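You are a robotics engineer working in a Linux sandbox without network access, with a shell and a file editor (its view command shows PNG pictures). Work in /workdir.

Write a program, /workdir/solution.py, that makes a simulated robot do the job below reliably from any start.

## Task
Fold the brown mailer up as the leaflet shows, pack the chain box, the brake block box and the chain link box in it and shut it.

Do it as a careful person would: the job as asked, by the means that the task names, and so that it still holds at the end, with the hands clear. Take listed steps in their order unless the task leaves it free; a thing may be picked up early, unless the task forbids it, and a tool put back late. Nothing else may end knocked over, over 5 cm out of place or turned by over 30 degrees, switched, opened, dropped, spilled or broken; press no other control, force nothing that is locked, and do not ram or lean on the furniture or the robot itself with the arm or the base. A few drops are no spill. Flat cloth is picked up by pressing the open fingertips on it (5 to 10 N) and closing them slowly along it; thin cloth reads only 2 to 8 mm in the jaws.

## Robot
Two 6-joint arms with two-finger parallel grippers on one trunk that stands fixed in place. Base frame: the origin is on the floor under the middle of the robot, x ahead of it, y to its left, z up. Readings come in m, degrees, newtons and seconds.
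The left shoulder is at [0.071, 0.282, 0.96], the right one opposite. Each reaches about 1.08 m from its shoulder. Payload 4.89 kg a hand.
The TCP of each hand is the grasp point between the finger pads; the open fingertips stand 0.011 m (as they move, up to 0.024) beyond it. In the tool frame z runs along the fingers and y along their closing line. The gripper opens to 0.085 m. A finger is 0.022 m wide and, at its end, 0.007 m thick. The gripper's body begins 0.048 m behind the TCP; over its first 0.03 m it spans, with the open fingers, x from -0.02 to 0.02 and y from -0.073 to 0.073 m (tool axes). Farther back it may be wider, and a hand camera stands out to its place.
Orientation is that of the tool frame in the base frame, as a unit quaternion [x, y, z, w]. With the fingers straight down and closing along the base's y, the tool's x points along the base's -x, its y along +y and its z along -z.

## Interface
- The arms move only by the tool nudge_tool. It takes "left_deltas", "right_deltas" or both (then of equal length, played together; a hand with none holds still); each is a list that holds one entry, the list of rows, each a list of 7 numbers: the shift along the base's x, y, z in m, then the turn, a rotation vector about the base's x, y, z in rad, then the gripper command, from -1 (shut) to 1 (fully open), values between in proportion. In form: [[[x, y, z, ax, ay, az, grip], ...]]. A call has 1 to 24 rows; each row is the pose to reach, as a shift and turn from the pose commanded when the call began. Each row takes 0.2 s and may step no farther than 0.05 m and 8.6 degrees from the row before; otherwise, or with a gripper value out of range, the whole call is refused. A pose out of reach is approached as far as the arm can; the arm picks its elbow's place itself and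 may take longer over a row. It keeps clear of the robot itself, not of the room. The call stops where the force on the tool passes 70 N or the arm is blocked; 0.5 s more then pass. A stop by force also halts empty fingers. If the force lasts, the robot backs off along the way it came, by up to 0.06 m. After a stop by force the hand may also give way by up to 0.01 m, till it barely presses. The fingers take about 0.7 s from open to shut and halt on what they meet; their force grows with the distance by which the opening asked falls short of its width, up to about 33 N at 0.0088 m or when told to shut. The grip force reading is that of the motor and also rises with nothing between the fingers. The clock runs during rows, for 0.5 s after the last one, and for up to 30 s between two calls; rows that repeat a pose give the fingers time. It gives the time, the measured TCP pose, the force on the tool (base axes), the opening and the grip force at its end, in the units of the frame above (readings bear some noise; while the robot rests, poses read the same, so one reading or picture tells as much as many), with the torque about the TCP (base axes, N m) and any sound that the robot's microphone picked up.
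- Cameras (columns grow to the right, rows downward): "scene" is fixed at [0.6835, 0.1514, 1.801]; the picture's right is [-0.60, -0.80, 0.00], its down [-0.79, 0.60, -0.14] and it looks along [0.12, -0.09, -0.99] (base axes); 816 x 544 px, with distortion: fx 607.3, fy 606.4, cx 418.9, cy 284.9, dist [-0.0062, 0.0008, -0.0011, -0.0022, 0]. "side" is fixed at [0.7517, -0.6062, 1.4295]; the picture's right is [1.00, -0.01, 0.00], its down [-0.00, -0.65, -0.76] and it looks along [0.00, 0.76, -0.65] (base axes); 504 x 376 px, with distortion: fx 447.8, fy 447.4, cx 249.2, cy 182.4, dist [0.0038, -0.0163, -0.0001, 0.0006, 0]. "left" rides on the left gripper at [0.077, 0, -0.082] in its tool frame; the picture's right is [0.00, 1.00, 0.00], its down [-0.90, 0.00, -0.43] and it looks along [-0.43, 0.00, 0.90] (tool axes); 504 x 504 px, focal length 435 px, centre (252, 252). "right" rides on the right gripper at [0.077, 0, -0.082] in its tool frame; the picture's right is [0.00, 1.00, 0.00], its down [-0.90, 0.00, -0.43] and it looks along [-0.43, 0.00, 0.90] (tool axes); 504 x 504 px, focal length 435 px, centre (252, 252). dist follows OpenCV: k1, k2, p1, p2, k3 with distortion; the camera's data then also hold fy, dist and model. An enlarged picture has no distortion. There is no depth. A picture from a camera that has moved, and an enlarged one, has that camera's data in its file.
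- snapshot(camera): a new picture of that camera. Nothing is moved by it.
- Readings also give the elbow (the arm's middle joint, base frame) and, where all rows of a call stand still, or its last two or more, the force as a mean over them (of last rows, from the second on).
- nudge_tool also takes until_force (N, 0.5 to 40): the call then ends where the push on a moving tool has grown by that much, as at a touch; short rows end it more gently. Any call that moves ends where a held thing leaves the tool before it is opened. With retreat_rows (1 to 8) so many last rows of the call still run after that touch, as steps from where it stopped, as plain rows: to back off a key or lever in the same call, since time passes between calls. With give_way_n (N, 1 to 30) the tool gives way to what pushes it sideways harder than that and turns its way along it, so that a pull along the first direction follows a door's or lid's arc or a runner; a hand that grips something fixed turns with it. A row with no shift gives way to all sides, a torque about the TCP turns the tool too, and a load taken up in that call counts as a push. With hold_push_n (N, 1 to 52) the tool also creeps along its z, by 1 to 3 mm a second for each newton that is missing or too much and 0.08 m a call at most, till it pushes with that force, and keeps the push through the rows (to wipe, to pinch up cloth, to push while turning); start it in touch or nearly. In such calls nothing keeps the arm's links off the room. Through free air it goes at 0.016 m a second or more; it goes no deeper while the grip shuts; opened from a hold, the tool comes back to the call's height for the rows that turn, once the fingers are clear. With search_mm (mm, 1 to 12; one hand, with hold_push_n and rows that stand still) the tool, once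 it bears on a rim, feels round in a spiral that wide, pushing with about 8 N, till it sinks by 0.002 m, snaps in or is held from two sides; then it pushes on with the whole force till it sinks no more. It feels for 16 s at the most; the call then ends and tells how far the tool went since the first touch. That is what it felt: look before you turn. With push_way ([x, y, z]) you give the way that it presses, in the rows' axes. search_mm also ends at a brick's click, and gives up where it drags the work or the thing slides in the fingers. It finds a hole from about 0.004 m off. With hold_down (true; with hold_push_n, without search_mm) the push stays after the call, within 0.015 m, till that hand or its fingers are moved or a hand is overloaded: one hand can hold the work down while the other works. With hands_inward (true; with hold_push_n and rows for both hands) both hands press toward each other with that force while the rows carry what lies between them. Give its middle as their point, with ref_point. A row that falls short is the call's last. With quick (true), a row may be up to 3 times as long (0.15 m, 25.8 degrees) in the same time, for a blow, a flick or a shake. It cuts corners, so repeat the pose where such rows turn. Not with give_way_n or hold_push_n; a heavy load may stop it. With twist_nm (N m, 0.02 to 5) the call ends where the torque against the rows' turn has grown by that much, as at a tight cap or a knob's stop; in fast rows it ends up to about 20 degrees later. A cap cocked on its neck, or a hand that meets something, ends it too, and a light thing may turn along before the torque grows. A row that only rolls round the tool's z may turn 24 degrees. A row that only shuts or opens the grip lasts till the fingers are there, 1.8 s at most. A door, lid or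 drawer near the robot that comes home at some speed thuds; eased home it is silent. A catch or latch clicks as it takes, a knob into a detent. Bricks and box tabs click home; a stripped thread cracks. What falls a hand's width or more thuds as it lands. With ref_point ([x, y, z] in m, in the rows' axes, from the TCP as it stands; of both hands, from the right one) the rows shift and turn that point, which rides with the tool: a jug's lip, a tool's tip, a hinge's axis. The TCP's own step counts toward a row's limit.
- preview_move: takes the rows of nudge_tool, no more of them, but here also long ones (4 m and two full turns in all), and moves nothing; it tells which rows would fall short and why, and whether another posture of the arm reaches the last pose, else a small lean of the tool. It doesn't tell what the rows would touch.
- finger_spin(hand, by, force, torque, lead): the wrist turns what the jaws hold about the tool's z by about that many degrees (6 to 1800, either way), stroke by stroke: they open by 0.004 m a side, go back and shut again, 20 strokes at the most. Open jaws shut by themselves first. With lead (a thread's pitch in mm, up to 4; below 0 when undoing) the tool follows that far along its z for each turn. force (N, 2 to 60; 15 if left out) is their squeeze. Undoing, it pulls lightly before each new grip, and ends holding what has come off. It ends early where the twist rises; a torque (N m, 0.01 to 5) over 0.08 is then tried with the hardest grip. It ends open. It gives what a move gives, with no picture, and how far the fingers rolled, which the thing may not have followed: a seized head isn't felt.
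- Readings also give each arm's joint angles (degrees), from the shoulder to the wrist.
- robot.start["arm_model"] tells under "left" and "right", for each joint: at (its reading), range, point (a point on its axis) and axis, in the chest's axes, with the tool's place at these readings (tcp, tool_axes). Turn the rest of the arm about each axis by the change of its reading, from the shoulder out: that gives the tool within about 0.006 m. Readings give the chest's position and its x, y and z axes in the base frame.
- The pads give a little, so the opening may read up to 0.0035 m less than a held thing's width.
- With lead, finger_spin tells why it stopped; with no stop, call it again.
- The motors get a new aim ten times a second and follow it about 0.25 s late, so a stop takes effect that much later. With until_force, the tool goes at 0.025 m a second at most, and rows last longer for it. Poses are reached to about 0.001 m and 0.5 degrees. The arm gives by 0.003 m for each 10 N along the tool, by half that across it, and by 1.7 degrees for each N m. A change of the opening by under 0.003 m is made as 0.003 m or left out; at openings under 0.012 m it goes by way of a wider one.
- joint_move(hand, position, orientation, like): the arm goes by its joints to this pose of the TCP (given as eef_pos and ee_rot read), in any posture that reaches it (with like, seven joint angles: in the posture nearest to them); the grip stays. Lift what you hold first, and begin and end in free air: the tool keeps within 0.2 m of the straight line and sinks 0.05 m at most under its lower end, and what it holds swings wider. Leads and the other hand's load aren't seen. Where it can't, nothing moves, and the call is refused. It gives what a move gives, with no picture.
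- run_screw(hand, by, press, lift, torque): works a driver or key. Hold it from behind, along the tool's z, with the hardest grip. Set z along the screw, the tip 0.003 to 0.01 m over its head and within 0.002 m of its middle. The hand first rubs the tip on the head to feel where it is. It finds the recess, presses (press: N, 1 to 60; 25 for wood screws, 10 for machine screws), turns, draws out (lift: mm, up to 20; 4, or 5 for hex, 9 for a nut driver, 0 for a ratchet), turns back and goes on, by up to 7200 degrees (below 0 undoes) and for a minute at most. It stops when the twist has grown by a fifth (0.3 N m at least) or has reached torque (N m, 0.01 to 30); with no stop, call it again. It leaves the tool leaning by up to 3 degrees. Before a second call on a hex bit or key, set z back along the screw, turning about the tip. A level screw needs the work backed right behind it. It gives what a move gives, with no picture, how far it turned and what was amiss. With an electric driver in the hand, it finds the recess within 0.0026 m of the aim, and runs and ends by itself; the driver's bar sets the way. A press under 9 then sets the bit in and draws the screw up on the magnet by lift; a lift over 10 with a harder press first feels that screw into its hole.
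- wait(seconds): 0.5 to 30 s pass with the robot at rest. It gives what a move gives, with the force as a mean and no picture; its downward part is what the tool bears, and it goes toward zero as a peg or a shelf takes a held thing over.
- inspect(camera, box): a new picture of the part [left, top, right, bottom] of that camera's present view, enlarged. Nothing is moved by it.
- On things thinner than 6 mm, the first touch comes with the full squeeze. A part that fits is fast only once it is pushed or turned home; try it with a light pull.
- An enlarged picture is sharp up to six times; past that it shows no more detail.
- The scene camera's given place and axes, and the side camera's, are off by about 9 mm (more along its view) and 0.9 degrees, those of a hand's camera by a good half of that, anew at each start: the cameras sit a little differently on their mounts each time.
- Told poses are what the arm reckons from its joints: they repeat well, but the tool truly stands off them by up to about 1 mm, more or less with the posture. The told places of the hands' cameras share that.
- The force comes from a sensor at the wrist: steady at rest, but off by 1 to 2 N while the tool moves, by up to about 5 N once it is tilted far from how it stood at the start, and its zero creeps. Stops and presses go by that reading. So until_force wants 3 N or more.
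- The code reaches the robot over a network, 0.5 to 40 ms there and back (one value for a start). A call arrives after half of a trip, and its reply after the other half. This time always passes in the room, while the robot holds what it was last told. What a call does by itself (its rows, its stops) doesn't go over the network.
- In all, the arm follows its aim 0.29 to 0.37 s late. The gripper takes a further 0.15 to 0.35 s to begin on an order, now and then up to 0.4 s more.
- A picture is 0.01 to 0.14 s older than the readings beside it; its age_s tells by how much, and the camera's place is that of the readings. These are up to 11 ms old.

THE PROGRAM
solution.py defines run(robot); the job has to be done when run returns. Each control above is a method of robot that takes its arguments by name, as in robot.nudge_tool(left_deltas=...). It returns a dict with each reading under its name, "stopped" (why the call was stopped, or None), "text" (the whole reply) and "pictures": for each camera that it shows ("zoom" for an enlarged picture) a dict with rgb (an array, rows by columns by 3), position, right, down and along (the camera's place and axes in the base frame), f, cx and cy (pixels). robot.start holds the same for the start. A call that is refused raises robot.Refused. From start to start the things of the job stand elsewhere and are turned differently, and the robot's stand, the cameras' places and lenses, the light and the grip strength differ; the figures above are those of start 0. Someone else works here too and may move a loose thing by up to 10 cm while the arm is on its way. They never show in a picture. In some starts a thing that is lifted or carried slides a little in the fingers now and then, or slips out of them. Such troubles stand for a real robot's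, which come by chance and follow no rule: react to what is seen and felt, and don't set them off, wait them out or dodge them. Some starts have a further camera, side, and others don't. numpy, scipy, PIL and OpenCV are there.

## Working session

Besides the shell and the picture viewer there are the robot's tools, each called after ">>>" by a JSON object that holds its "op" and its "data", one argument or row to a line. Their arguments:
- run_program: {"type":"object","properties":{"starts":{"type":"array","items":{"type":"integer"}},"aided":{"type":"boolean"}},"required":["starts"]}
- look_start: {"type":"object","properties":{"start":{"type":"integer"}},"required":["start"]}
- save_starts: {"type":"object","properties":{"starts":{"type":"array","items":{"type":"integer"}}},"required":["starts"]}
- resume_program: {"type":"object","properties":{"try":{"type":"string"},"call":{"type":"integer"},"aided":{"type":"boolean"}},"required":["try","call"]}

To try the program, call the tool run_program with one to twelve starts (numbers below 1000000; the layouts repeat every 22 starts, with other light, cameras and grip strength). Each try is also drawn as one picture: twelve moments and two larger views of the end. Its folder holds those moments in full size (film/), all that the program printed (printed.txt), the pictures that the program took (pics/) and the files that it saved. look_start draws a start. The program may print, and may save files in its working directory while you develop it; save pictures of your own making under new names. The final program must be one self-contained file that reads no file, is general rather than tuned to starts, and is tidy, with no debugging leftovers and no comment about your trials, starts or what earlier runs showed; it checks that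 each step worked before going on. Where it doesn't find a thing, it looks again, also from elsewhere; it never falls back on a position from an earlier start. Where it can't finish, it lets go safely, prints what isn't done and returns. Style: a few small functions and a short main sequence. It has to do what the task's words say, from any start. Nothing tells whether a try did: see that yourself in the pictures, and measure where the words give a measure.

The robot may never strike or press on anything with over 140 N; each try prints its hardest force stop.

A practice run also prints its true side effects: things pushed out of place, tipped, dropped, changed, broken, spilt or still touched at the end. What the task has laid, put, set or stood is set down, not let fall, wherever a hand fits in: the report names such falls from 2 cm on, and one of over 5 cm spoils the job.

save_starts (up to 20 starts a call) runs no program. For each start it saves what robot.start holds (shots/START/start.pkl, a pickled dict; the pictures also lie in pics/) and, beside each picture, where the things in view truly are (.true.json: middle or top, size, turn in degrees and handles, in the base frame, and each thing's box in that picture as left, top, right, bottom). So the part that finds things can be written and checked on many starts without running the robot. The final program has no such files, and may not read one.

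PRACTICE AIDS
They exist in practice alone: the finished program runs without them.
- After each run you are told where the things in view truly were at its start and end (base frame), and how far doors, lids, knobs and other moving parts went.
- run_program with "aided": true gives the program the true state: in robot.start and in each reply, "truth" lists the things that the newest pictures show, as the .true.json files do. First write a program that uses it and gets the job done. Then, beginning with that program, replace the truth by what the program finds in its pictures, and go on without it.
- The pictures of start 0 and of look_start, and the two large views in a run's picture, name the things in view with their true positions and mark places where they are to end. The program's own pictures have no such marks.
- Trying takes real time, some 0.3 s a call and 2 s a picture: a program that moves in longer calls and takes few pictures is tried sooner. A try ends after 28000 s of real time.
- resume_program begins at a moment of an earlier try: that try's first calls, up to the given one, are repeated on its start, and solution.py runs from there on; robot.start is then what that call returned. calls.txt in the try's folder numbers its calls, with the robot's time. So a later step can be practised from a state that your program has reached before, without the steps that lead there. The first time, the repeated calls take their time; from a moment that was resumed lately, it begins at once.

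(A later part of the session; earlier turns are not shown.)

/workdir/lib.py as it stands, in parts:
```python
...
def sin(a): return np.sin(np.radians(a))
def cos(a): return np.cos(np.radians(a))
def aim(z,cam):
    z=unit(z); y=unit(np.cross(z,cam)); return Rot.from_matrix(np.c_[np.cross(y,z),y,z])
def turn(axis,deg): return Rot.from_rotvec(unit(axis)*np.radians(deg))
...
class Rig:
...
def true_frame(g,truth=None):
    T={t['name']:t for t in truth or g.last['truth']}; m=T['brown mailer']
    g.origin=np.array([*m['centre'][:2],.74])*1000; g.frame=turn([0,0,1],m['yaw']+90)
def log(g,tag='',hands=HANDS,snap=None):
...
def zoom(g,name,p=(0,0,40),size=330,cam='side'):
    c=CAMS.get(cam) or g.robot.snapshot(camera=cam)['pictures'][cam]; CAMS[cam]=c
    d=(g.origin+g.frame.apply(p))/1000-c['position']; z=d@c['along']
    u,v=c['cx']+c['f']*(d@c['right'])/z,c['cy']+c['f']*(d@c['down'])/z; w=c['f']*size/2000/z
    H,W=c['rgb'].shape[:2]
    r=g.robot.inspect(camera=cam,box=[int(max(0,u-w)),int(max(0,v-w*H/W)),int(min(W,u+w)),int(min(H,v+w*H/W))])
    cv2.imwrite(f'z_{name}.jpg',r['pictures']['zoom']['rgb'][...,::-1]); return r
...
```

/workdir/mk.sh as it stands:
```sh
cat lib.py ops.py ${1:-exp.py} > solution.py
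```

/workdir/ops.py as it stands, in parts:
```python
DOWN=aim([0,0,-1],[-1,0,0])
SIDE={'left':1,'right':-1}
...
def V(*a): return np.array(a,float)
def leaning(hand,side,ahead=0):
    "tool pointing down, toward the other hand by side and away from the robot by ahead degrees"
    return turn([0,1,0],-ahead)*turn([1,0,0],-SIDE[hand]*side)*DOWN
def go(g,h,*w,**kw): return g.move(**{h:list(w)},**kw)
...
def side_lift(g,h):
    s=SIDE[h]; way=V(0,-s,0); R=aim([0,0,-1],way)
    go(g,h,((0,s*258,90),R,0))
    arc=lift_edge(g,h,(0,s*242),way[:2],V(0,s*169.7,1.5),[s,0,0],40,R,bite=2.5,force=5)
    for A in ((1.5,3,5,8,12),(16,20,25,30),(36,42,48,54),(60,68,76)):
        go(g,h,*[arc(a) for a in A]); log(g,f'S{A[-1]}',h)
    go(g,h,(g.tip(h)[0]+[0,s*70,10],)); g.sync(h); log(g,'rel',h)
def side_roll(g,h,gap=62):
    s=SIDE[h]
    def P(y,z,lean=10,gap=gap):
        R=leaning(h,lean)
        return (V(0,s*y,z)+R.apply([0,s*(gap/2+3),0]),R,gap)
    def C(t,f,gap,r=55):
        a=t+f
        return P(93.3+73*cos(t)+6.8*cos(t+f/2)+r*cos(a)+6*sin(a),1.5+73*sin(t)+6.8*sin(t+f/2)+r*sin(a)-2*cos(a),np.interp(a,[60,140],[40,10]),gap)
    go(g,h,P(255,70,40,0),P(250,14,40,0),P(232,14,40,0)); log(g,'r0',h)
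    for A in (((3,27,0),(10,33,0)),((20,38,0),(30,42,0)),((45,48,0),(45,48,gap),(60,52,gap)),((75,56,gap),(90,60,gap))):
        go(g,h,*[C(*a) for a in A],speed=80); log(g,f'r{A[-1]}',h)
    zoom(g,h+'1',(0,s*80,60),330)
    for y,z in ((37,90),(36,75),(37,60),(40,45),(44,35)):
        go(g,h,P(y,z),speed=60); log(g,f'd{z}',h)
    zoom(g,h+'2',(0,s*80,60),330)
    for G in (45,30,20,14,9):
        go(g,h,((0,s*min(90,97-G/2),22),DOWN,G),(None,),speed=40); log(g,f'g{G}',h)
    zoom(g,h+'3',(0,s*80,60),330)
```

>>> {"op": "resume_program", "data": {
  "try": "015_start12",
  "call": 79,
  "aided": true
}}

```text
start 12: the program ran to its end; ended at 186 s after 20 calls; force stops 0; side effects: mailer is still touched; picture: runs/016_start12/film.png
truly, at the start (base frame, m): brown mailer middle [0.752, 0.211, 0.741], turned -90.0 degrees; chain box middle [0.687, -0.18, 0.758], turned 104.0 degrees; brown mailer inside top [0.756, 0.211, 0.743], turned -90.0 degrees; brake block box middle [0.772, -0.157, 0.758], turned 99.0 degrees; chain link box middle [0.857, -0.148, 0.757], turned 106.0 degrees; brown mailer left front ear middle [0.661, 0.326, 0.741], turned to -0.0 degrees (shut 90.0, open 0.0); brown mailer front wall middle [0.66, 0.211, 0.741], turned to 0.0 degrees (shut 90.0, open 0.0); brown mailer left outer wall middle [0.752, 0.341, 0.741], turned to -0.0 degrees (shut 90.0, open 0.0); brown mailer left wall top middle [0.752, 0.381, 0.741], turned to 0.0 degrees (shut 90.0, open 0.0); order board middle [0.773, -0.162, 0.744], turned 102.0 degrees; brown mailer left inner wall middle [0.752, 0.42, 0.741], turned to 0.0 degrees (shut 90.0, open 0.0); brown mailer right front ear middle [0.661, 0.096, 0.741], turned to -0.0 degrees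 (shut 90.0, open 0.0); brown mailer left back ear middle [0.844, 0.327, 0.741], turned to 0.0 degrees (shut 90.0, open 0.0); brown mailer back wall middle [0.846, 0.212, 0.741], turned to -0.0 degrees (shut 90.0, open 0.0); brown mailer right outer wall middle [0.753, 0.081, 0.741], turned to -0.0 degrees (shut 90.0, open 0.0); brown mailer right inner wall middle [0.753, 0.002, 0.741], turned to 0.0 degrees (shut 90.0, open 0.0)
truly, at the end (base frame, m): brown mailer middle [0.706, 0.21, 0.741], turned -91.0 degrees; chain box middle [0.687, -0.18, 0.758], turned 104.0 degrees; brown mailer inside top [0.71, 0.21, 0.743], turned -91.0 degrees; brake block box middle [0.772, -0.157, 0.758], turned 99.0 degrees; chain link box middle [0.857, -0.148, 0.757], turned 106.0 degrees; brown mailer right front ear middle [0.65, 0.119, 0.785], turned to 83.0 degrees (shut 90.0, open 0.0); brown mailer right outer wall middle [0.703, 0.08, 0.742], turned to 0.6 degrees (shut 90.0, open 0.0); brown mailer right back ear middle [0.764, 0.115, 0.784], turned to 80.4 degrees (shut 90.0, open 0.0); brown mailer front wall middle [0.63, 0.212, 0.772], turned to 58.2 degrees (shut 90.0, open 0.0); brown mailer back wall middle [0.786, 0.209, 0.769], turned to 49.1 degrees (shut 90.0, open 0.0); brown mailer left front ear middle [0.654, 0.305, 0.785], turned to 82.7 degrees (shut 90.0, open 0.0); brown mailer left back ear middle [0.768, 0.303, 0.784], turned to 80.8 degrees (shut 90.0, open 0.0); brown mailer right wall top middle [0.702, 0.041, 0.742], turned to -0.6 degrees (shut 90.0, open 0.0); brown mailer left outer wall middle [0.708, 0.34, 0.742], turned to 0.0 degrees (shut 90.0, open 0.0); brown mailer right inner wall middle [0.702, 0.006, 0.761], turned to 30.4 degrees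 (shut 90.0, open 0.0); brown mailer left wall top middle [0.709, 0.38, 0.742], turned to -0.0 degrees (shut 90.0, open 0.0)
truly, parts that move: brown mailer left front ear turns from 90 (shut) to 0 (open) degrees: -0 at the start, -0 to 82.8 on the way, 82.7 at the end; brown mailer front wall turns from 90 (shut) to 0 (open) degrees: 0 at the start, 0 to 67.8 on the way, 58.2 at the end; brown mailer left outer wall turns from 90 (shut) to 0 (open) degrees: -0 at the start, -0 to -0 on the way, 0 at the end; brown mailer left wall top turns from 90 (shut) to 0 (open) degrees: 0 at the start, 0 to 0 on the way, -0 at the end; brown mailer left inner wall turns from 90 (shut) to 0 (open) degrees: 0 at the start, 0 to 0 on the way, -0 at the end; brown mailer right front ear turns from 90 (shut) to 0 (open) degrees: -0 at the start, -1.1 to 162.1 on the way, 83 at the end; brown mailer left back ear turns from 90 (shut) to 0 (open) degrees: 0 at the start, 0 to 80.9 on the way, 80.8 at the end; brown mailer back wall turns from 90 (shut) to 0 (open) degrees: -0 at the start, -0 to 62.1 on the way, 49.1 at the end
```

```bash
cd /workdir && ./L
```

```text
== /workdir/runs/016_start12
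start t=162 L(1.2,15.1,5.1) F(-0.5,0.3,30.1) o0.0 R(-0.8,-268.4,78.9) F(-0.7,0.1,-0.1) o0.0 M0,0,1y-1t0 fw=58 bw=49 lfe=83 lbe=81 riw=30 rfe=83 rbe=80 l=12
r0 t=166 R(0.1,-234.3,12.6) F(-0.8,0.2,-1.3) o0.0 M0,0,1y-1t0 riw=30 fw=58 bw=49 lfe=83 lbe=81 rfe=83 rbe=80
r(10, 33, 0) t=167 R(-0.6,-218.0,51.6) F(-0.6,-0.2,-1.7) o0.0 M0,0,1y-1t0 riw=40 fw=58 bw=49 lfe=83 rwt=4 lbe=81 row=9 rfe=83 rbe=80
r(30, 42, 0) t=169 R(-0.3,-185.7,93.5) F(-1.0,-0.0,-1.2) o0.0 M0,0,1y-1t0 fw=58 bw=49 lfe=83 lbe=81 riw=30 rwt=-1 row=1 rfe=83 rbe=80
r(60, 52, 62) t=171 R(-0.5,-147.2,112.2) F(-0.6,-0.0,-0.4) o61.9 M0,0,1y-1t0 fw=58 bw=49 lfe=83 lbe=81 rfe=83 riw=30 rbe=80 rwt=-1 row=1
r(90, 60, 62) t=173 R(-0.4,-78.6,104.7) F(-0.2,-0.2,0.0) o61.9 M0,0,1y-1t0 fw=58 bw=49 lfe=83 lbe=81 rfe=83 rbe=80 row=1 rwt=-1
d90 t=174 R(-0.0,-70.5,84.8) F(-0.4,-0.2,0.3) o61.9 M0,0,1y-1t0 rfe=83 fw=58 bw=49 lfe=83 rbe=80 lbe=81 row=1 rwt=-1
d75 t=175 R(-0.2,-69.3,69.4) F(-0.3,-0.2,-0.3) o61.9 M0,0,1y-1t0 rfe=83 rbe=80 fw=58 bw=49 lfe=83 lbe=81 row=1 rwt=-1
d60 t=176 R(-0.0,-70.4,54.9) F(-0.7,0.3,0.1) o61.9 M0,0,1y-1t0 rfe=83 rbe=80 fw=58 bw=49 lfe=83 lbe=81 row=1 rwt=-1 riw=30
d45 t=177 R(0.0,-73.4,39.8) F(-0.2,0.2,0.0) o61.9 M0,0,1y-1t0 rfe=83 rbe=80 row=1 fw=58 bw=49 lfe=83 lbe=81 rwt=-1 riw=30
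d35 t=178 R(0.1,-77.6,29.6) F(-0.4,-0.1,-0.5) o61.9 M0,0,1y-1t0 rfe=83 rbe=80 row=1 fw=58 bw=49 lfe=83 lbe=81 rwt=-1 riw=30
g45 t=180 R(-0.4,-74.5,23.2) F(-0.1,-0.3,0.0) o45.4 M0,0,1y-1t0 rfe=83 rbe=80 row=1 fw=58 bw=49 lfe=83 lbe=81 rwt=-1 riw=30
g30 t=181 R(-0.0,-81.9,22.9) F(-0.2,0.2,-0.2) o29.9 M0,0,1y-1t0 rfe=83 rbe=80 row=1 fw=58 bw=49 lfe=83 lbe=81 rwt=-1 riw=30
g20 t=183 R(-0.3,-86.4,22.7) F(-0.2,0.3,-0.5) o20.2 M0,0,1y-1t0 rfe=83 rbe=80 row=1 fw=58 bw=49 lfe=83 lbe=81 rwt=-1 riw=30
g14 t=184 R(0.2,-89.9,22.7) F(-0.7,0.3,-0.1) o14.0 M0,0,1y-1t0 rfe=83 row=1 rbe=80 fw=58 bw=49 lfe=83 lbe=81 rwt=-1 riw=30
g9 t=186 R(-0.1,-89.9,21.9) F(0.1,0.8,0.2) o8.3 M0,0,1y-1t0 rfe=83 row=1 rbe=80 fw=58 bw=49 lfe=83 lbe=81 rwt=-1 riw=30
```

```bash
cd /workdir && python - <<'E'
s=open('ops.py').read()
s=s[:s.index('def side_roll')]+'''def side_raise(g,h):
    s=SIDE[h]; R=leaning(h,50)
    P=lambda y,z:(V(0,s*y,z),R,0)
    A=lambda a,r=60:P(93.3+r*cos(a)+5*sin(a),1.5+r*sin(a)-5*cos(a))
    go(g,h,P(255,70),P(250,16),P(215,22)); log(g,'r0',h)
    go(g,h,P(185,26),P(162,32),speed=80); log(g,'r1',h)
    go(g,h,*[A(a) for a in range(40,101,15)],speed=80); log(g,'r2',h)
    go(g,h,A(80),A(60),P(170,55)); log(g,'r3',h)
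def side_roll(g,h,gap=62):
    s=SIDE[h]
    def P(y,z,lean=10,gap=gap):
        R=leaning(h,lean)
        return (V(0,s*y,z)+R.apply([0,s*(gap/2+3),0]),R,gap)
    go(g,h,P(180,112),P(150,112),P(100,120),P(65,118),P(45,105)); log(g,'over',h)
    zoom(g,h+'1',(0,s*80,60),330)
    for y,z in ((37,90),(36,75),(37,60),(40,45),(44,35)):
        go(g,h,P(y,z),speed=60); log(g,f'd{z}',h)
    zoom(g,h+'2',(0,s*80,60),330)
    for G in (45,30,20,14,9):
        go(g,h,((0,s*min(90,97-G/2),22),DOWN,G),(None,),speed=40); log(g,f'g{G}',h)
    zoom(g,h+'3',(0,s*80,60),330)
'''
open('ops.py','w').write(s)
E
cat > exp.py <<'E'
def run(robot):
    g=Rig(robot); g.last=robot.wait(seconds=.5); true_frame(g); log(g,'start')
    side_raise(g,'right'); side_roll(g,'right')
E
sh mk.sh
```

```text
(no output)
```

>>> {"op": "resume_program", "data": {
  "try": "015_start12",
  "call": 79,
  "aided": true
}}

```text
start 12: the program ran to its end; ended at 187 s after 20 calls; force stops 0; side effects: mailer is still touched; picture: runs/017_start12/film.png
truly, at the start (base frame, m): brown mailer middle [0.752, 0.211, 0.741], turned -90.0 degrees; chain box middle [0.687, -0.18, 0.758], turned 104.0 degrees; brown mailer inside top [0.756, 0.211, 0.743], turned -90.0 degrees; brake block box middle [0.772, -0.157, 0.758], turned 99.0 degrees; chain link box middle [0.857, -0.148, 0.757], turned 106.0 degrees; brown mailer left front ear middle [0.661, 0.326, 0.741], turned to -0.0 degrees (shut 90.0, open 0.0); brown mailer front wall middle [0.66, 0.211, 0.741], turned to 0.0 degrees (shut 90.0, open 0.0); brown mailer left outer wall middle [0.752, 0.341, 0.741], turned to -0.0 degrees (shut 90.0, open 0.0); brown mailer left wall top middle [0.752, 0.381, 0.741], turned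 to 0.0 degrees (shut 90.0, open 0.0); order board middle [0.773, -0.162, 0.744], turned 102.0 degrees; brown mailer left inner wall middle [0.752, 0.42, 0.741], turned to 0.0 degrees (shut 90.0, open 0.0); brown mailer right front ear middle [0.661, 0.096, 0.741], turned to -0.0 degrees (shut 90.0, open 0.0); brown mailer left back ear middle [0.844, 0.327, 0.741], turned to 0.0 degrees (shut 90.0, open 0.0); brown mailer back wall middle [0.846, 0.212, 0.741], turned to -0.0 degrees (shut 90.0, open 0.0); brown mailer right outer wall middle [0.753, 0.081, 0.741], turned to -0.0 degrees (shut 90.0, open 0.0); brown mailer right inner wall middle [0.753, 0.002, 0.741], turned to 0.0 degrees (shut 90.0, open 0.0)
truly, at the end (base frame, m): brown mailer middle [0.706, 0.21, 0.741], turned -91.0 degrees; chain box middle [0.687, -0.18, 0.758], turned 104.0 degrees; brown mailer inside top [0.71, 0.21, 0.743], turned -91.0 degrees; brake block box middle [0.772, -0.157, 0.758], turned 99.0 degrees; chain link box middle [0.857, -0.148, 0.757], turned 106.0 degrees; brown mailer right front ear middle [0.65, 0.119, 0.785], turned to 83.0 degrees (shut 90.0, open 0.0); brown mailer right outer wall middle [0.703, 0.08, 0.742], turned to 0.1 degrees (shut 90.0, open 0.0); brown mailer right back ear middle [0.764, 0.115, 0.784], turned to 80.4 degrees (shut 90.0, open 0.0); brown mailer front wall middle [0.63, 0.212, 0.772], turned to 58.2 degrees (shut 90.0, open 0.0); brown mailer back wall middle [0.786, 0.209, 0.769], turned to 49.1 degrees (shut 90.0, open 0.0); brown mailer left front ear middle [0.654, 0.305, 0.785], turned to 82.7 degrees (shut 90.0, open 0.0); brown mailer left back ear middle [0.768, 0.303, 0.784], turned to 80.8 degrees (shut 90.0, open 0.0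); brown mailer right wall top middle [0.702, 0.041, 0.742], turned to -0.7 degrees (shut 90.0, open 0.0); brown mailer left outer wall middle [0.708, 0.34, 0.742], turned to 0.0 degrees (shut 90.0, open 0.0); brown mailer right inner wall middle [0.702, 0.017, 0.771], turned to 56.5 degrees (shut 90.0, open 0.0); brown mailer left wall top middle [0.709, 0.38, 0.742], turned to -0.0 degrees (shut 90.0, open 0.0)
truly, parts that move: brown mailer left front ear turns from 90 (shut) to 0 (open) degrees: -0 at the start, -0 to 82.7 on the way, 82.7 at the end; brown mailer front wall turns from 90 (shut) to 0 (open) degrees: 0 at the start, 0 to 58.2 on the way, 58.2 at the end; brown mailer left outer wall turns from 90 (shut) to 0 (open) degrees: -0 at the start, -0 to -0 on the way, 0 at the end; brown mailer left wall top turns from 90 (shut) to 0 (open) degrees: 0 at the start, 0 to 0 on the way, -0 at the end; brown mailer left inner wall turns from 90 (shut) to 0 (open) degrees: 0 at the start, 0 to 0 on the way, 0 at the end; brown mailer right front ear turns from 90 (shut) to 0 (open) degrees: -0 at the start, -0 to 83 on the way, 83 at the end; brown mailer left back ear turns from 90 (shut) to 0 (open) degrees: 0 at the start, 0 to 80.9 on the way, 80.8 at the end; brown mailer back wall turns from 90 (shut) to 0 (open) degrees: -0 at the start, -0 to 49.1 on the way, 49.1 at the end
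```

```bash
cd /workdir && ./L
```

```text
== /workdir/runs/017_start12
start t=162 L(1.2,15.1,5.1) F(-0.5,0.3,30.1) o0.0 R(-0.8,-268.4,78.9) F(-0.7,0.1,-0.1) o0.0 M0,0,1y-1t0 fw=58 bw=49 lfe=83 lbe=81 riw=30 rfe=83 rbe=80 l=12
r0 t=166 R(0.0,-215.2,22.2) F(-0.9,-0.0,-1.6) o0.0 M0,0,1y-1t0 riw=35 rwt=2 fw=58 bw=49 lfe=83 lbe=81 row=3 rfe=83 rbe=80
r1 t=168 R(0.0,-162.8,32.7) F(0.9,-4.2,-0.1) o0.0 M0,0,1y-1t0 riw=100 rwt=14 row=13 fw=58 bw=49 lfe=83 lbe=81 rfe=83 rbe=80
r2 t=170 R(-0.0,-88.0,62.5) F(-0.2,0.4,-1.0) o0.0 M0,0,1y-1t0 rfe=83 riw=103 rbe=80 fw=58 bw=49 lfe=83 lbe=81 rwt=5
r3 t=171 R(-0.4,-169.5,54.8) F(-1.0,0.7,-1.1) o0.0 M0,0,1y-1t0 riw=56 rwt=-1 fw=58 bw=49 lfe=83 lbe=81 rfe=83 rbe=80
over t=174 R(-0.6,-78.3,99.7) F(-0.3,-0.2,-0.2) o61.9 M0,0,1y-1t0 fw=58 bw=49 lfe=83 lbe=81 rfe=83 rbe=80 riw=56
d90 t=175 R(-0.3,-70.4,84.4) F(-0.6,-0.1,-0.1) o61.9 M0,0,1y-1t0 rfe=83 fw=58 bw=49 lfe=83 rbe=80 lbe=81 riw=56 rwt=-1
d75 t=176 R(-0.6,-69.6,69.2) F(-0.3,-0.2,0.2) o61.9 M0,0,1y-1t0 rfe=83 rbe=80 fw=58 bw=49 lfe=83 lbe=81 rwt=-1 riw=56
d60 t=177 R(-0.1,-70.5,54.6) F(-0.1,0.4,-0.1) o61.9 M0,0,1y-1t0 rfe=83 rbe=80 fw=58 bw=49 lfe=83 lbe=81 rwt=-1 riw=56
d45 t=178 R(0.4,-73.3,39.7) F(-0.1,-0.4,-0.6) o61.9 M0,0,1y-1t0 rfe=83 rbe=80 fw=58 bw=49 lfe=83 lbe=81 rwt=-1 riw=56
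d35 t=179 R(-0.2,-77.2,29.2) F(-0.9,-0.0,-0.9) o61.9 M0,0,1y-1t0 rfe=83 rbe=80 fw=58 bw=49 lfe=83 lbe=81 rwt=-1 riw=56
g45 t=181 R(-0.1,-74.8,23.2) F(-0.1,-0.3,0.6) o45.4 M0,0,1y-1t0 rfe=83 rbe=80 fw=58 bw=49 lfe=83 lbe=81 rwt=-1 riw=56
g30 t=182 R(-0.1,-82.3,22.4) F(-0.6,0.5,-0.1) o29.9 M0,0,1y-1t0 rfe=83 rbe=80 fw=58 bw=49 lfe=83 lbe=81 rwt=-1 riw=56
g20 t=184 R(-0.2,-86.7,22.6) F(-1.1,0.2,-0.2) o20.2 M0,0,1y-1t0 rfe=83 rbe=80 fw=58 bw=49 lfe=83 lbe=81 rwt=-1 riw=56
g14 t=185 R(0.2,-89.5,22.0) F(-0.7,0.9,0.3) o14.0 M0,0,1y-1t0 rfe=83 rbe=80 fw=58 bw=49 lfe=83 lbe=81 rwt=-1 riw=56
g9 t=187 R(-0.1,-89.8,22.8) F(-0.5,0.8,-0.1) o7.9 M0,0,1y-1t0 rfe=83 rbe=80 fw=58 bw=49 lfe=83 lbe=81 rwt=-1 riw=56
```

```bash
cd /workdir && python - <<'E'
s=open('ops.py').read()
a=s.index('def side_raise'); b=s.index('def side_roll')
s=s[:a]+'''def side_raise(g,h):
    s=SIDE[h]; R=turn([1,0,0],-s*40)*aim([0,0,-1],[0,-s,0])
    P=lambda y,z:(V(0,s*y,z)-R.apply([11,0,0]),R,0)
    A=lambda a,r=108:P(93.3+r*cos(a),1.5+r*sin(a))
    go(g,h,P(255,70),P(250,19),P(205,17)); log(g,'r0',h)
    go(g,h,*[A(a) for a in range(12,61,12)]); log(g,'r1',h)
    go(g,h,*[A(a) for a in range(72,113,10)]); log(g,'r2',h)
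    go(g,h,A(90),A(70,115),P(180,112)); log(g,'r3',h)
'''+s[b:]
open('ops.py','w').write(s)
E
sh mk.sh
```

```text
(no output)
```

>>> {"op": "resume_program", "data": {
  "try": "015_start12",
  "call": 79,
  "aided": true
}}

```text
start 12: the program ran to its end; ended at 188 s after 20 calls; force stops 0; side effects: mailer is still touched; mailer right side is still touched; mailer right inner is still touched; picture: runs/018_start12/film.png
truly, at the start (base frame, m): brown mailer middle [0.752, 0.211, 0.741], turned -90.0 degrees; chain box middle [0.687, -0.18, 0.758], turned 104.0 degrees; brown mailer inside top [0.756, 0.211, 0.743], turned -90.0 degrees; brake block box middle [0.772, -0.157, 0.758], turned 99.0 degrees; chain link box middle [0.857, -0.148, 0.757], turned 106.0 degrees; brown mailer left front ear middle [0.661, 0.326, 0.741], turned to -0.0 degrees (shut 90.0, open 0.0); brown mailer front wall middle [0.66, 0.211, 0.741], turned to 0.0 degrees (shut 90.0, open 0.0); brown mailer left outer wall middle [0.752, 0.341, 0.741], turned to -0.0 degrees (shut 90.0, open 0.0); brown mailer left wall top middle [0.752, 0.381, 0.741], turned to 0.0 degrees (shut 90.0, open 0.0); order board middle [0.773, -0.162, 0.744], turned 102.0 degrees; brown mailer left inner wall middle [0.752, 0.42, 0.741], turned to 0.0 degrees (shut 90.0, open 0.0); brown mailer right front ear middle [0.661, 0.096, 0.741], turned to -0.0 degrees (shut 90.0, open 0.0); brown mailer left back ear middle [0.844, 0.327, 0.741], turned to 0.0 degrees (shut 90.0, open 0.0); brown mailer back wall middle [0.846, 0.212, 0.741], turned to -0.0 degrees (shut 90.0, open 0.0); brown mailer right outer wall middle [0.753, 0.081, 0.741], turned to -0.0 degrees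 (shut 90.0, open 0.0); brown mailer right inner wall middle [0.753, 0.002, 0.741], turned to 0.0 degrees (shut 90.0, open 0.0)
truly, at the end (base frame, m): brown mailer middle [0.705, 0.206, 0.741], turned -91.0 degrees; chain box middle [0.687, -0.18, 0.758], turned 104.0 degrees; brown mailer inside top [0.709, 0.206, 0.743], turned -91.0 degrees; brake block box middle [0.772, -0.157, 0.758], turned 99.0 degrees; chain link box middle [0.857, -0.148, 0.757], turned 106.0 degrees; brown mailer right inner wall middle [0.703, 0.132, 0.787], turned to 115.2 degrees (shut 90.0, open 0.0); brown mailer right outer wall middle [0.703, 0.113, 0.778], turned to 89.5 degrees (shut 90.0, open 0.0); brown mailer right wall top middle [0.703, 0.115, 0.817], turned to 41.0 degrees (shut 90.0, open 0.0); brown mailer right front ear middle [0.651, 0.118, 0.785], turned to 89.4 degrees (shut 90.0, open 0.0); brown mailer right back ear middle [0.765, 0.115, 0.784], turned to 89.6 degrees (shut 90.0, open 0.0); brown mailer front wall middle [0.631, 0.208, 0.773], turned to 59.9 degrees (shut 90.0, open 0.0); brown mailer left front ear middle [0.655, 0.301, 0.784], turned to 82.7 degrees (shut 90.0, open 0.0); brown mailer back wall middle [0.787, 0.204, 0.768], turned to 46.6 degrees (shut 90.0, open 0.0); brown mailer left back ear middle [0.77, 0.299, 0.784], turned to 80.8 degrees (shut 90.0, open 0.0); brown mailer left outer wall middle [0.708, 0.336, 0.742], turned to 0.1 degrees (shut 90.0, open 0.0); brown mailer left wall top middle [0.709, 0.376, 0.742], turned to -0.0 degrees (shut 90.0, open 0.0)
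truly, parts that move: brown mailer left front ear turns from 90 (shut) to 0 (open) degrees: -0 at the start, -0 to 82.7 on the way, 82.7 at the end; brown mailer front wall turns from 90 (shut) to 0 (open) degrees: 0 at the start, 0 to 59.9 on the way, 59.9 at the end; brown mailer left outer wall turns from 90 (shut) to 0 (open) degrees: -0 at the start, -0 to 0.1 on the way, 0.1 at the end; brown mailer left wall top turns from 90 (shut) to 0 (open) degrees: 0 at the start, 0 to 0 on the way, -0 at the end; brown mailer left inner wall turns from 90 (shut) to 0 (open) degrees: 0 at the start, 0 to 0 on the way, 0 at the end; brown mailer right front ear turns from 90 (shut) to 0 (open) degrees: -0 at the start, -0 to 102.4 on the way, 89.4 at the end; brown mailer left back ear turns from 90 (shut) to 0 (open) degrees: 0 at the start, 0 to 80.9 on the way, 80.8 at the end; brown mailer back wall turns from 90 (shut) to 0 (open) degrees: -0 at the start, -0 to 49.1 on the way, 46.6 at the end
```

```bash
cd /workdir && ./L
```

```text
== /workdir/runs/018_start12
start t=162 L(1.2,15.1,5.1) F(-0.5,0.3,30.1) o0.0 R(-0.8,-268.4,78.9) F(-0.7,0.1,-0.1) o0.0 M0,0,1y-1t0 fw=58 bw=49 lfe=83 lbe=81 riw=30 rfe=83 rbe=80 l=12
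r0 t=164 R(-0.0,-213.3,10.4) F(-0.6,-0.3,-0.6) o0.0 M0,0,1y-1t0 riw=34 rwt=2 fw=58 bw=49 lfe=83 lbe=81 row=2 rfe=83 rbe=80
r1 t=166 R(-0.6,-156.0,88.0) F(-1.7,-1.1,-1.0) o0.0 M0,0,1y-1t0 riw=46 rwt=6 fw=58 bw=49 lfe=83 lbe=81 row=44 rfe=83 rbe=80
r2 t=168 R(0.1,-60.9,96.3) F(0.1,-0.6,1.3) o0.0 M0,0,1y-1t0 riw=52 rwt=8 row=95 fw=58 bw=49 lfe=83 lbe=81 rfe=99 rbe=97
r3 t=170 R(-0.8,-188.0,105.0) F(-0.9,0.4,-1.3) o0.0 M0,0,1y-1t0 riw=31 fw=58 bw=49 lfe=83 rwt=1 lbe=81 row=43 rfe=83 rbe=80
over t=174 R(0.1,-78.6,100.3) F(0.1,-0.9,0.5) o62.3 M0,0,1y-1t0 riw=49 rwt=7 row=94 fw=58 bw=49 lfe=83 lbe=81 rfe=98 rbe=96
d90 t=175 R(-0.3,-70.6,85.0) F(-0.6,-0.6,1.2) o62.6 M0,0,1y-1t0 rwt=11 riw=63 row=95 rfe=100 fw=58 bw=49 rbe=98 lfe=83 lbe=81
d75 t=176 R(-0.0,-69.1,69.8) F(-1.7,-0.3,1.9) o62.6 M0,0,1y-1t0 rwt=12 riw=79 row=96 rfe=100 rbe=99 fw=58 bw=49 lfe=83 lbe=81
d60 t=177 R(-0.4,-70.8,55.5) F(0.1,0.0,1.6) o62.6 M0,0,1y-1t0 rwt=12 riw=96 row=97 rfe=102 rbe=100 fw=58 bw=49 lfe=83 lbe=81
d45 t=178 R(0.2,-72.3,44.8) F(-1.3,-0.2,7.0) o64.1 M0,0,1y-1t0 rwt=13 riw=107 row=96 rfe=102 rbe=100 fw=58 bw=49 lfe=83 lbe=81
d35 t=179 R(0.0,-76.7,33.7) F(-0.6,0.7,3.4) o64.4 M0,0,1y-1t0 riw=123 row=90 rwt=12 rfe=90 rbe=90 fw=58 bw=48 lfe=83 lbe=81
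g45 t=181 R(0.6,-72.4,27.8) F(-1.1,2.7,9.5) o46.8 M0,0,1y-1t0 riw=119 row=89 rwt=23 rfe=89 rbe=89 fw=58 bw=47 lfe=83 lbe=81
g30 t=182 R(0.3,-76.4,25.7) F(2.9,14.1,3.3) o39.2 M-1,-1,1y-1t0 riw=116 row=89 rwt=32 rfe=89 rbe=89 fw=58 lfe=83 bw=47 lbe=81
g20 t=184 R(-0.5,-80.1,25.0) F(1.0,17.9,0.6) o35.3 M-1,-3,1y-1t0 riw=116 row=89 rwt=36 rfe=89 rbe=89 fw=59 lfe=83 bw=47 lbe=81
g14 t=186 R(-0.5,-82.3,24.5) F(2.7,20.0,0.7) o32.8 M-1,-4,1y-1t0 riw=116 row=89 rwt=39 rfe=89 rbe=89 fw=59 lfe=83 bw=47 lbe=81
g9 t=188 R(-0.6,-82.9,24.0) F(1.1,18.8,0.7) o31.3 M-1,-4,1y-1t0 riw=115 row=90 rwt=41 rfe=89 rbe=90 fw=60 lfe=83 bw=47 lbe=81
```

```bash
cd /workdir && cat > M <<'E'
#!/usr/bin/env python3
# montage of z_*.jpg of the last run (or given files) -> tmp/m.jpg
import sys,glob,cv2,numpy as np,os
fs=sys.argv[1:] or sorted(glob.glob(sorted(glob.glob('/workdir/runs/*'))[-1]+'/z_*.jpg'),key=os.path.getmtime)
ims=[cv2.imread(f) for f in fs]; W=504
ims=[cv2.resize(i,(W,int(i.shape[0]*W/i.shape[1]))) for i in ims]; H=max(i.shape[0] for i in ims)
ims=[np.pad(i,((0,H-i.shape[0]),(0,0),(0,0))) for i in ims]
for i,f in zip(ims,fs): cv2.putText(i,os.path.basename(f)[:-4],(4,16),0,.55,(0,255,255),2)
n=min(3,len(ims)) if len(ims)!=4 else 2
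while len(ims)%n: ims.append(ims[0]*0)
cv2.imwrite('/workdir/tmp/m.jpg',np.vstack([np.hstack(ims[i:i+n]) for i in range(0,len(ims),n)]))
E
chmod +x M; ./M
```

```text
(no output)
```

View /workdir/tmp/m.jpg

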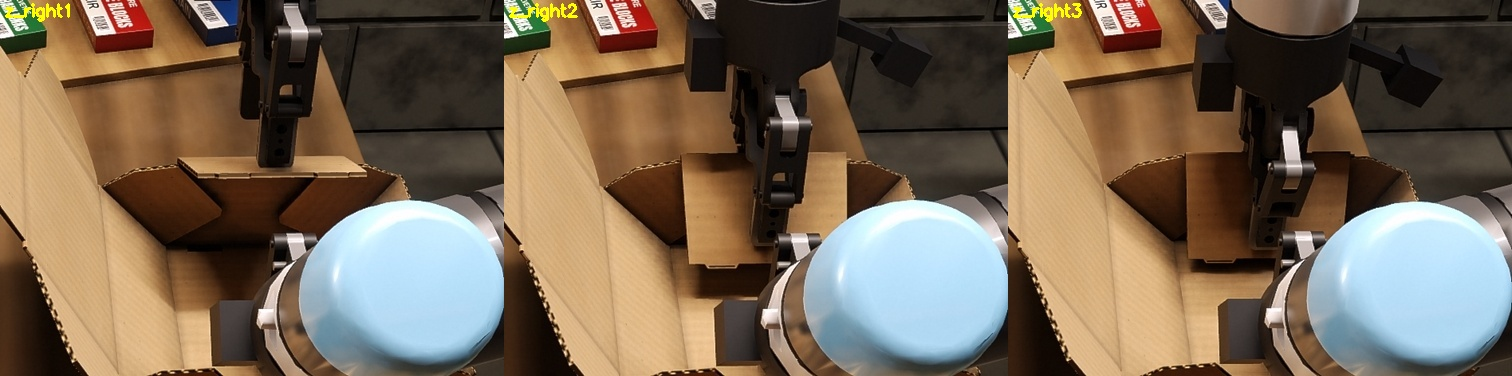

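```bash
cd /workdir && sed -n '66,72p' runs/015_start12/calls.txt; cat >> ops.py <<'E'
def prop(g,h,e):
    s=SIDE[h]; R=leaning(h,50)
    P=lambda x,y,z=30:(V(e*x,s*y,z),R,0)
    go(g,h,P(31,175,40),P(120,150,30),P(120,76,24),P(68,76,34)); log(g,'prop',h)
    go(g,h,P(100,76),P(100,150),P(31,175,40)); log(g,'propped',h)
E
python - <<'E'
s=open('/workdir/ops.py').read()
s=s.replace("((37,90),(36,75),(37,60),(40,45),(44,35))","((36,75),(37,60),(42,48),(52,36))")
s=s.replace("for G in (45,30,20,14,9):\n        go(g,h,((0,s*min(90,97-G/2),22),DOWN,G)","for G in (35,24,16,9):\n        go(g,h,((0,s*(95-G/2),24),DOWN,G)")
open('/workdir/ops.py','w').write(s)
E
cat > exp.py <<'E'
def run(robot):
    g=Rig(robot); g.last=robot.wait(seconds=.5); true_frame(g); log(g,'start')
    prop(g,'right',1); prop(g,'right',-1)
    side_lift(g,'right'); side_raise(g,'right'); side_roll(g,'right')
    go(g,'right',(None,None,0),(None,),(None,)); log(g,'shut')
    go(g,'right',(None,None,40),(None,),(None,)); log(g,'open')
E
sh mk.sh
```

```text
66 137.8 s nudge_tool
67 140.1 s nudge_tool
68 142.0 s nudge_tool
69 143.9 s nudge_tool
70 147.2 s nudge_tool
71 148.9 s nudge_tool
72 150.6 s nudge_tool
```

>>> {"op": "resume_program", "data": {
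  "try": "015_start12",
  "call": 69,
  "aided": true
}}

```text
start 12: the program ran to its end; ended at 200 s after 34 calls; force stops 0; side effects: mailer is still touched; mailer right inner is still touched; mailer left back ear is still touched; picture: runs/019_start12/film.png
truly, at the start (base frame, m): brown mailer middle [0.752, 0.211, 0.741], turned -90.0 degrees; chain box middle [0.687, -0.18, 0.758], turned 104.0 degrees; brown mailer inside top [0.756, 0.211, 0.743], turned -90.0 degrees; brake block box middle [0.772, -0.157, 0.758], turned 99.0 degrees; chain link box middle [0.857, -0.148, 0.757], turned 106.0 degrees; brown mailer left front ear middle [0.661, 0.326, 0.741], turned to -0.0 degrees (shut 90.0, open 0.0); brown mailer front wall middle [0.66, 0.211, 0.741], turned to 0.0 degrees (shut 90.0, open 0.0); brown mailer left outer wall middle [0.752, 0.341, 0.741], turned to -0.0 degrees (shut 90.0, open 0.0); brown mailer left wall top middle [0.752, 0.381, 0.741], turned to 0.0 degrees (shut 90.0, open 0.0); order board middle [0.773, -0.162, 0.744], turned 102.0 degrees; brown mailer left inner wall middle [0.752, 0.42, 0.741], turned to 0.0 degrees (shut 90.0, open 0.0); brown mailer right front ear middle [0.661, 0.096, 0.741], turned to -0.0 degrees (shut 90.0, open 0.0); brown mailer left back ear middle [0.844, 0.327, 0.741], turned to 0.0 degrees (shut 90.0, open 0.0); brown mailer back wall middle [0.846, 0.212, 0.741], turned to -0.0 degrees (shut 90.0, open 0.0); brown mailer right outer wall middle [0.753, 0.081, 0.741], turned to -0.0 degrees (shut 90.0, open 0.0); brown mailer right inner wall middle [0.753, 0.002, 0.741], turned to 0.0 degrees (shut 90.0, open 0.0)
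truly, at the end (base frame, m): brown mailer middle [0.707, 0.207, 0.741], turned -89.0 degrees; chain box middle [0.687, -0.18, 0.758], turned 104.0 degrees; brown mailer inside top [0.711, 0.207, 0.743], turned -89.0 degrees; brake block box middle [0.772, -0.157, 0.758], turned 99.0 degrees; chain link box middle [0.857, -0.148, 0.757], turned 106.0 degrees; brown mailer right inner wall middle [0.708, 0.137, 0.791], turned to 111.2 degrees (shut 90.0, open 0.0); brown mailer right outer wall middle [0.708, 0.113, 0.778], turned to 89.2 degrees (shut 90.0, open 0.0); brown mailer right wall top middle [0.708, 0.115, 0.817], turned to 34.9 degrees (shut 90.0, open 0.0); brown mailer right front ear middle [0.661, 0.116, 0.784], turned to 89.1 degrees (shut 90.0, open 0.0); brown mailer right back ear middle [0.762, 0.118, 0.785], turned to 89.3 degrees (shut 90.0, open 0.0); brown mailer front wall middle [0.636, 0.206, 0.775], turned to 67.6 degrees (shut 90.0, open 0.0); brown mailer back wall middle [0.783, 0.208, 0.773], turned to 57.9 degrees (shut 90.0, open 0.0); brown mailer left front ear middle [0.658, 0.301, 0.783], turned to 79.9 degrees (shut 90.0, open 0.0); brown mailer left back ear middle [0.759, 0.304, 0.784], turned to 76.8 degrees (shut 90.0, open 0.0); brown mailer left outer wall middle [0.705, 0.337, 0.742], turned to 0.1 degrees (shut 90.0, open 0.0); brown mailer left wall top middle [0.704, 0.377, 0.742], turned to -0.0 degrees (shut 90.0, open 0.0)
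truly, parts that move: brown mailer left front ear turns from 90 (shut) to 0 (open) degrees: -0 at the start, -0 to 82.8 on the way, 79.9 at the end; brown mailer front wall turns from 90 (shut) to 0 (open) degrees: 0 at the start, 0 to 83.8 on the way, 67.6 at the end; brown mailer left outer wall turns from 90 (shut) to 0 (open) degrees: -0 at the start, -0 to 0.1 on the way, 0.1 at the end; brown mailer left wall top turns from 90 (shut) to 0 (open) degrees: 0 at the start, 0 to 0 on the way, -0 at the end; brown mailer left inner wall turns from 90 (shut) to 0 (open) degrees: 0 at the start, 0 to 0 on the way, -0 at the end; brown mailer right front ear turns from 90 (shut) to 0 (open) degrees: -0 at the start, -1.1 to 162.1 on the way, 89.1 at the end; brown mailer left back ear turns from 90 (shut) to 0 (open) degrees: 0 at the start, 0 to 80.9 on the way, 76.8 at the end; brown mailer back wall turns from 90 (shut) to 0 (open) degrees: -0 at the start, -0 to 74 on the way, 57.9 at the end
```

```bash
cd /workdir && ./L | sed 's/ M0,0,1y-1t0//; s/ lfe=83//; s/ lbe=81//'; ./M
```

```text
== /workdir/runs/019_start12
start t=145 L(2.0,14.8,5.1) F(-0.6,-0.1,30.2) o0.0 R(31.2,-174.0,39.9) F(-1.3,0.9,-1.1) o0.0 fw=58 bw=49 rbe=80 rfe=83
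prop t=148 R(73.8,-83.4,34.7) F(11.8,-13.6,-2.0) o0.0 M-3,6,1y-3t0 rbe=80 bw=74 rlw=-33 lbe=78 fw=58 l=3 rfe=83
propped t=150 R(31.2,-175.3,40.7) F(-0.4,0.6,-1.3) o0.0 M-1,5,1y-2t0 bw=56 fw=58 lbe=77 rbe=80 rfe=83 rlw=-18
prop t=153 R(-68.8,-75.8,34.2) F(-5.9,-0.5,-1.5) o0.0 M2,5,1y1t0 rfe=83 fw=84 lfe=80 bw=55 lbe=77 rbe=80
propped t=155 R(-31.2,-175.2,40.1) F(-1.4,0.1,-1.5) o0.0 M2,5,1y1t0 fw=68 bw=55 lfe=80 lbe=77 rfe=83 rbe=80
down t=162 R(-0.3,-258.2,-0.1) F(0.7,0.5,1.7) o0.0 M2,5,1y1t0 fw=68 bw=55 lfe=80 lbe=77 rfe=83 rbe=80
edge t=165 R(0.6,-250.0,0.4) F(-1.2,-5.0,0.0) o0.0 M2,5,1y1t0 fw=68 bw=55 lfe=80 lbe=77 rfe=83 rbe=80
S12 t=166 R(0.3,-248.2,14.7) F(-1.8,-11.3,1.6) o0.0 M2,5,1y1t0 riw=6 fw=68 bw=55 lfe=80 lbe=77 rwt=6 rfe=83 rbe=80
S30 t=168 R(0.3,-240.9,36.5) F(-3.9,-11.6,4.2) o0.0 M2,5,1y1t0 riw=16 fw=68 bw=55 lfe=80 lbe=77 rwt=14 rfe=83 rbe=80
S54 t=169 R(-0.2,-219.8,60.6) F(-5.2,-6.5,6.1) o0.0 M2,5,1y1t0 riw=45 fw=68 bw=55 lfe=80 lbe=77 rwt=11 rfe=83 rbe=80
S76 t=171 R(0.1,-194.8,71.5) F(-2.2,-2.9,3.3) o0.0 M2,5,1y1t0 riw=68 fw=68 bw=55 lfe=80 lbe=77 rwt=10 rfe=83 rbe=80
rel t=172 R(0.4,-263.6,79.1) F(-0.7,-0.0,-0.1) o0.0 M2,5,1y1t0 fw=68 bw=55 lfe=80 lbe=77 riw=31 rfe=83 rbe=80 l=8
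r0 t=175 R(-0.3,-213.6,9.8) F(-0.8,-0.0,-1.2) o0.0 M2,5,1y1t0 riw=32 rwt=1 fw=68 bw=55 lfe=80 lbe=77 row=1 rfe=83 rbe=80
r1 t=176 R(-0.4,-155.9,87.8) F(-1.1,-1.0,-1.8) o0.0 M2,5,1y1t0 riw=48 rwt=7 fw=68 bw=55 lfe=80 lbe=77 row=39 rfe=83 rbe=80
r2 t=178 R(-0.6,-60.2,96.5) F(-1.3,-0.4,2.2) o0.0 M2,5,1y1t0 riw=62 rwt=10 row=89 fw=68 bw=55 rfe=89 lfe=80 lbe=77 rbe=89 rlw=-18
r3 t=180 R(-0.1,-188.3,104.4) F(-0.8,0.5,-1.1) o0.0 M2,5,1y1t0 riw=32 fw=68 bw=55 lfe=80 lbe=77 rwt=1 row=40 rfe=83 rbe=80
over t=185 R(-0.3,-78.8,99.7) F(-1.2,-0.4,1.3) o62.6 M2,5,1y1t0 riw=62 rwt=10 fw=68 row=83 bw=55 lfe=80 rfe=87 lbe=77 rbe=85 rlw=-18
d75 t=187 R(0.2,-70.6,69.7) F(-0.7,-0.2,1.4) o62.6 M2,5,1y1t0 riw=89 rwt=12 row=85 rfe=88 rbe=87 fw=68 bw=55 lfe=80 lbe=77 rlw=-18
d60 t=188 R(0.2,-71.1,54.9) F(-1.0,0.1,1.1) o62.6 M2,5,1y1t0 rwt=12 riw=103 row=87 rfe=88 rbe=88 fw=68 bw=55 lfe=80 lbe=77 rlw=-18
d48 t=189 R(0.3,-75.5,43.7) F(0.4,3.3,2.4) o63.7 M2,5,1y1t0 rwt=9 riw=118 row=89 rfe=89 rbe=89 fw=68 bw=55 lfe=80 lbe=77
d36 t=191 R(0.9,-81.5,36.5) F(0.4,11.2,9.3) o66.2 M2,4,1y1t0 row=89 riw=114 rwt=21 rfe=89 rbe=89 fw=68 bw=55 lfe=80 lbe=77
g35 t=193 R(1.0,-71.7,39.0) F(-3.7,11.0,23.8) o40.3 M2,4,1y1t0 riw=112 rwt=28 row=89 rfe=89 rbe=89 fw=68 bw=56 lfe=80 lbe=77
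g24 t=195 R(0.9,-74.4,37.5) F(-1.3,18.5,20.4) o39.2 M2,2,1y1t0 riw=112 rwt=30 row=89 rfe=89 rbe=89 fw=68 bw=56 lfe=80 lbe=77
g16 t=196 R(0.5,-77.3,36.5) F(0.0,22.8,16.8) o37.4 M2,-1,1y1t0 riw=112 rwt=31 row=89 rfe=89 rbe=89 fw=68 bw=57 lfe=80 lbe=77
g9 t=198 R(0.8,-79.7,35.5) F(1.3,24.6,15.8) o36.4 M2,-2,1y1t0 riw=113 rwt=32 row=89 rfe=89 rbe=89 fw=68 bw=57 lfe=80 lbe=77
shut t=199 L(2.3,12.9,5.2) F(0.5,-6.5,29.7) o0.0 R(0.6,-80.4,34.5) F(1.0,23.9,14.4) o35.6 M2,-3,1y1t0 riw=113 rwt=34 row=89 rfe=89 rbe=89 fw=68 bw=58 lfe=80 lbe=77
open t=200 L(2.3,12.9,5.2) F(0.3,-5.7,28.9) o0.0 R(0.6,-84.5,34.7) F(-0.9,14.0,16.5) o44.3 M2,-3,1y1t0 riw=111 row=89 rwt=35 rfe=89 rbe=89 fw=68 bw=58 lfe=80 lbe=77
```

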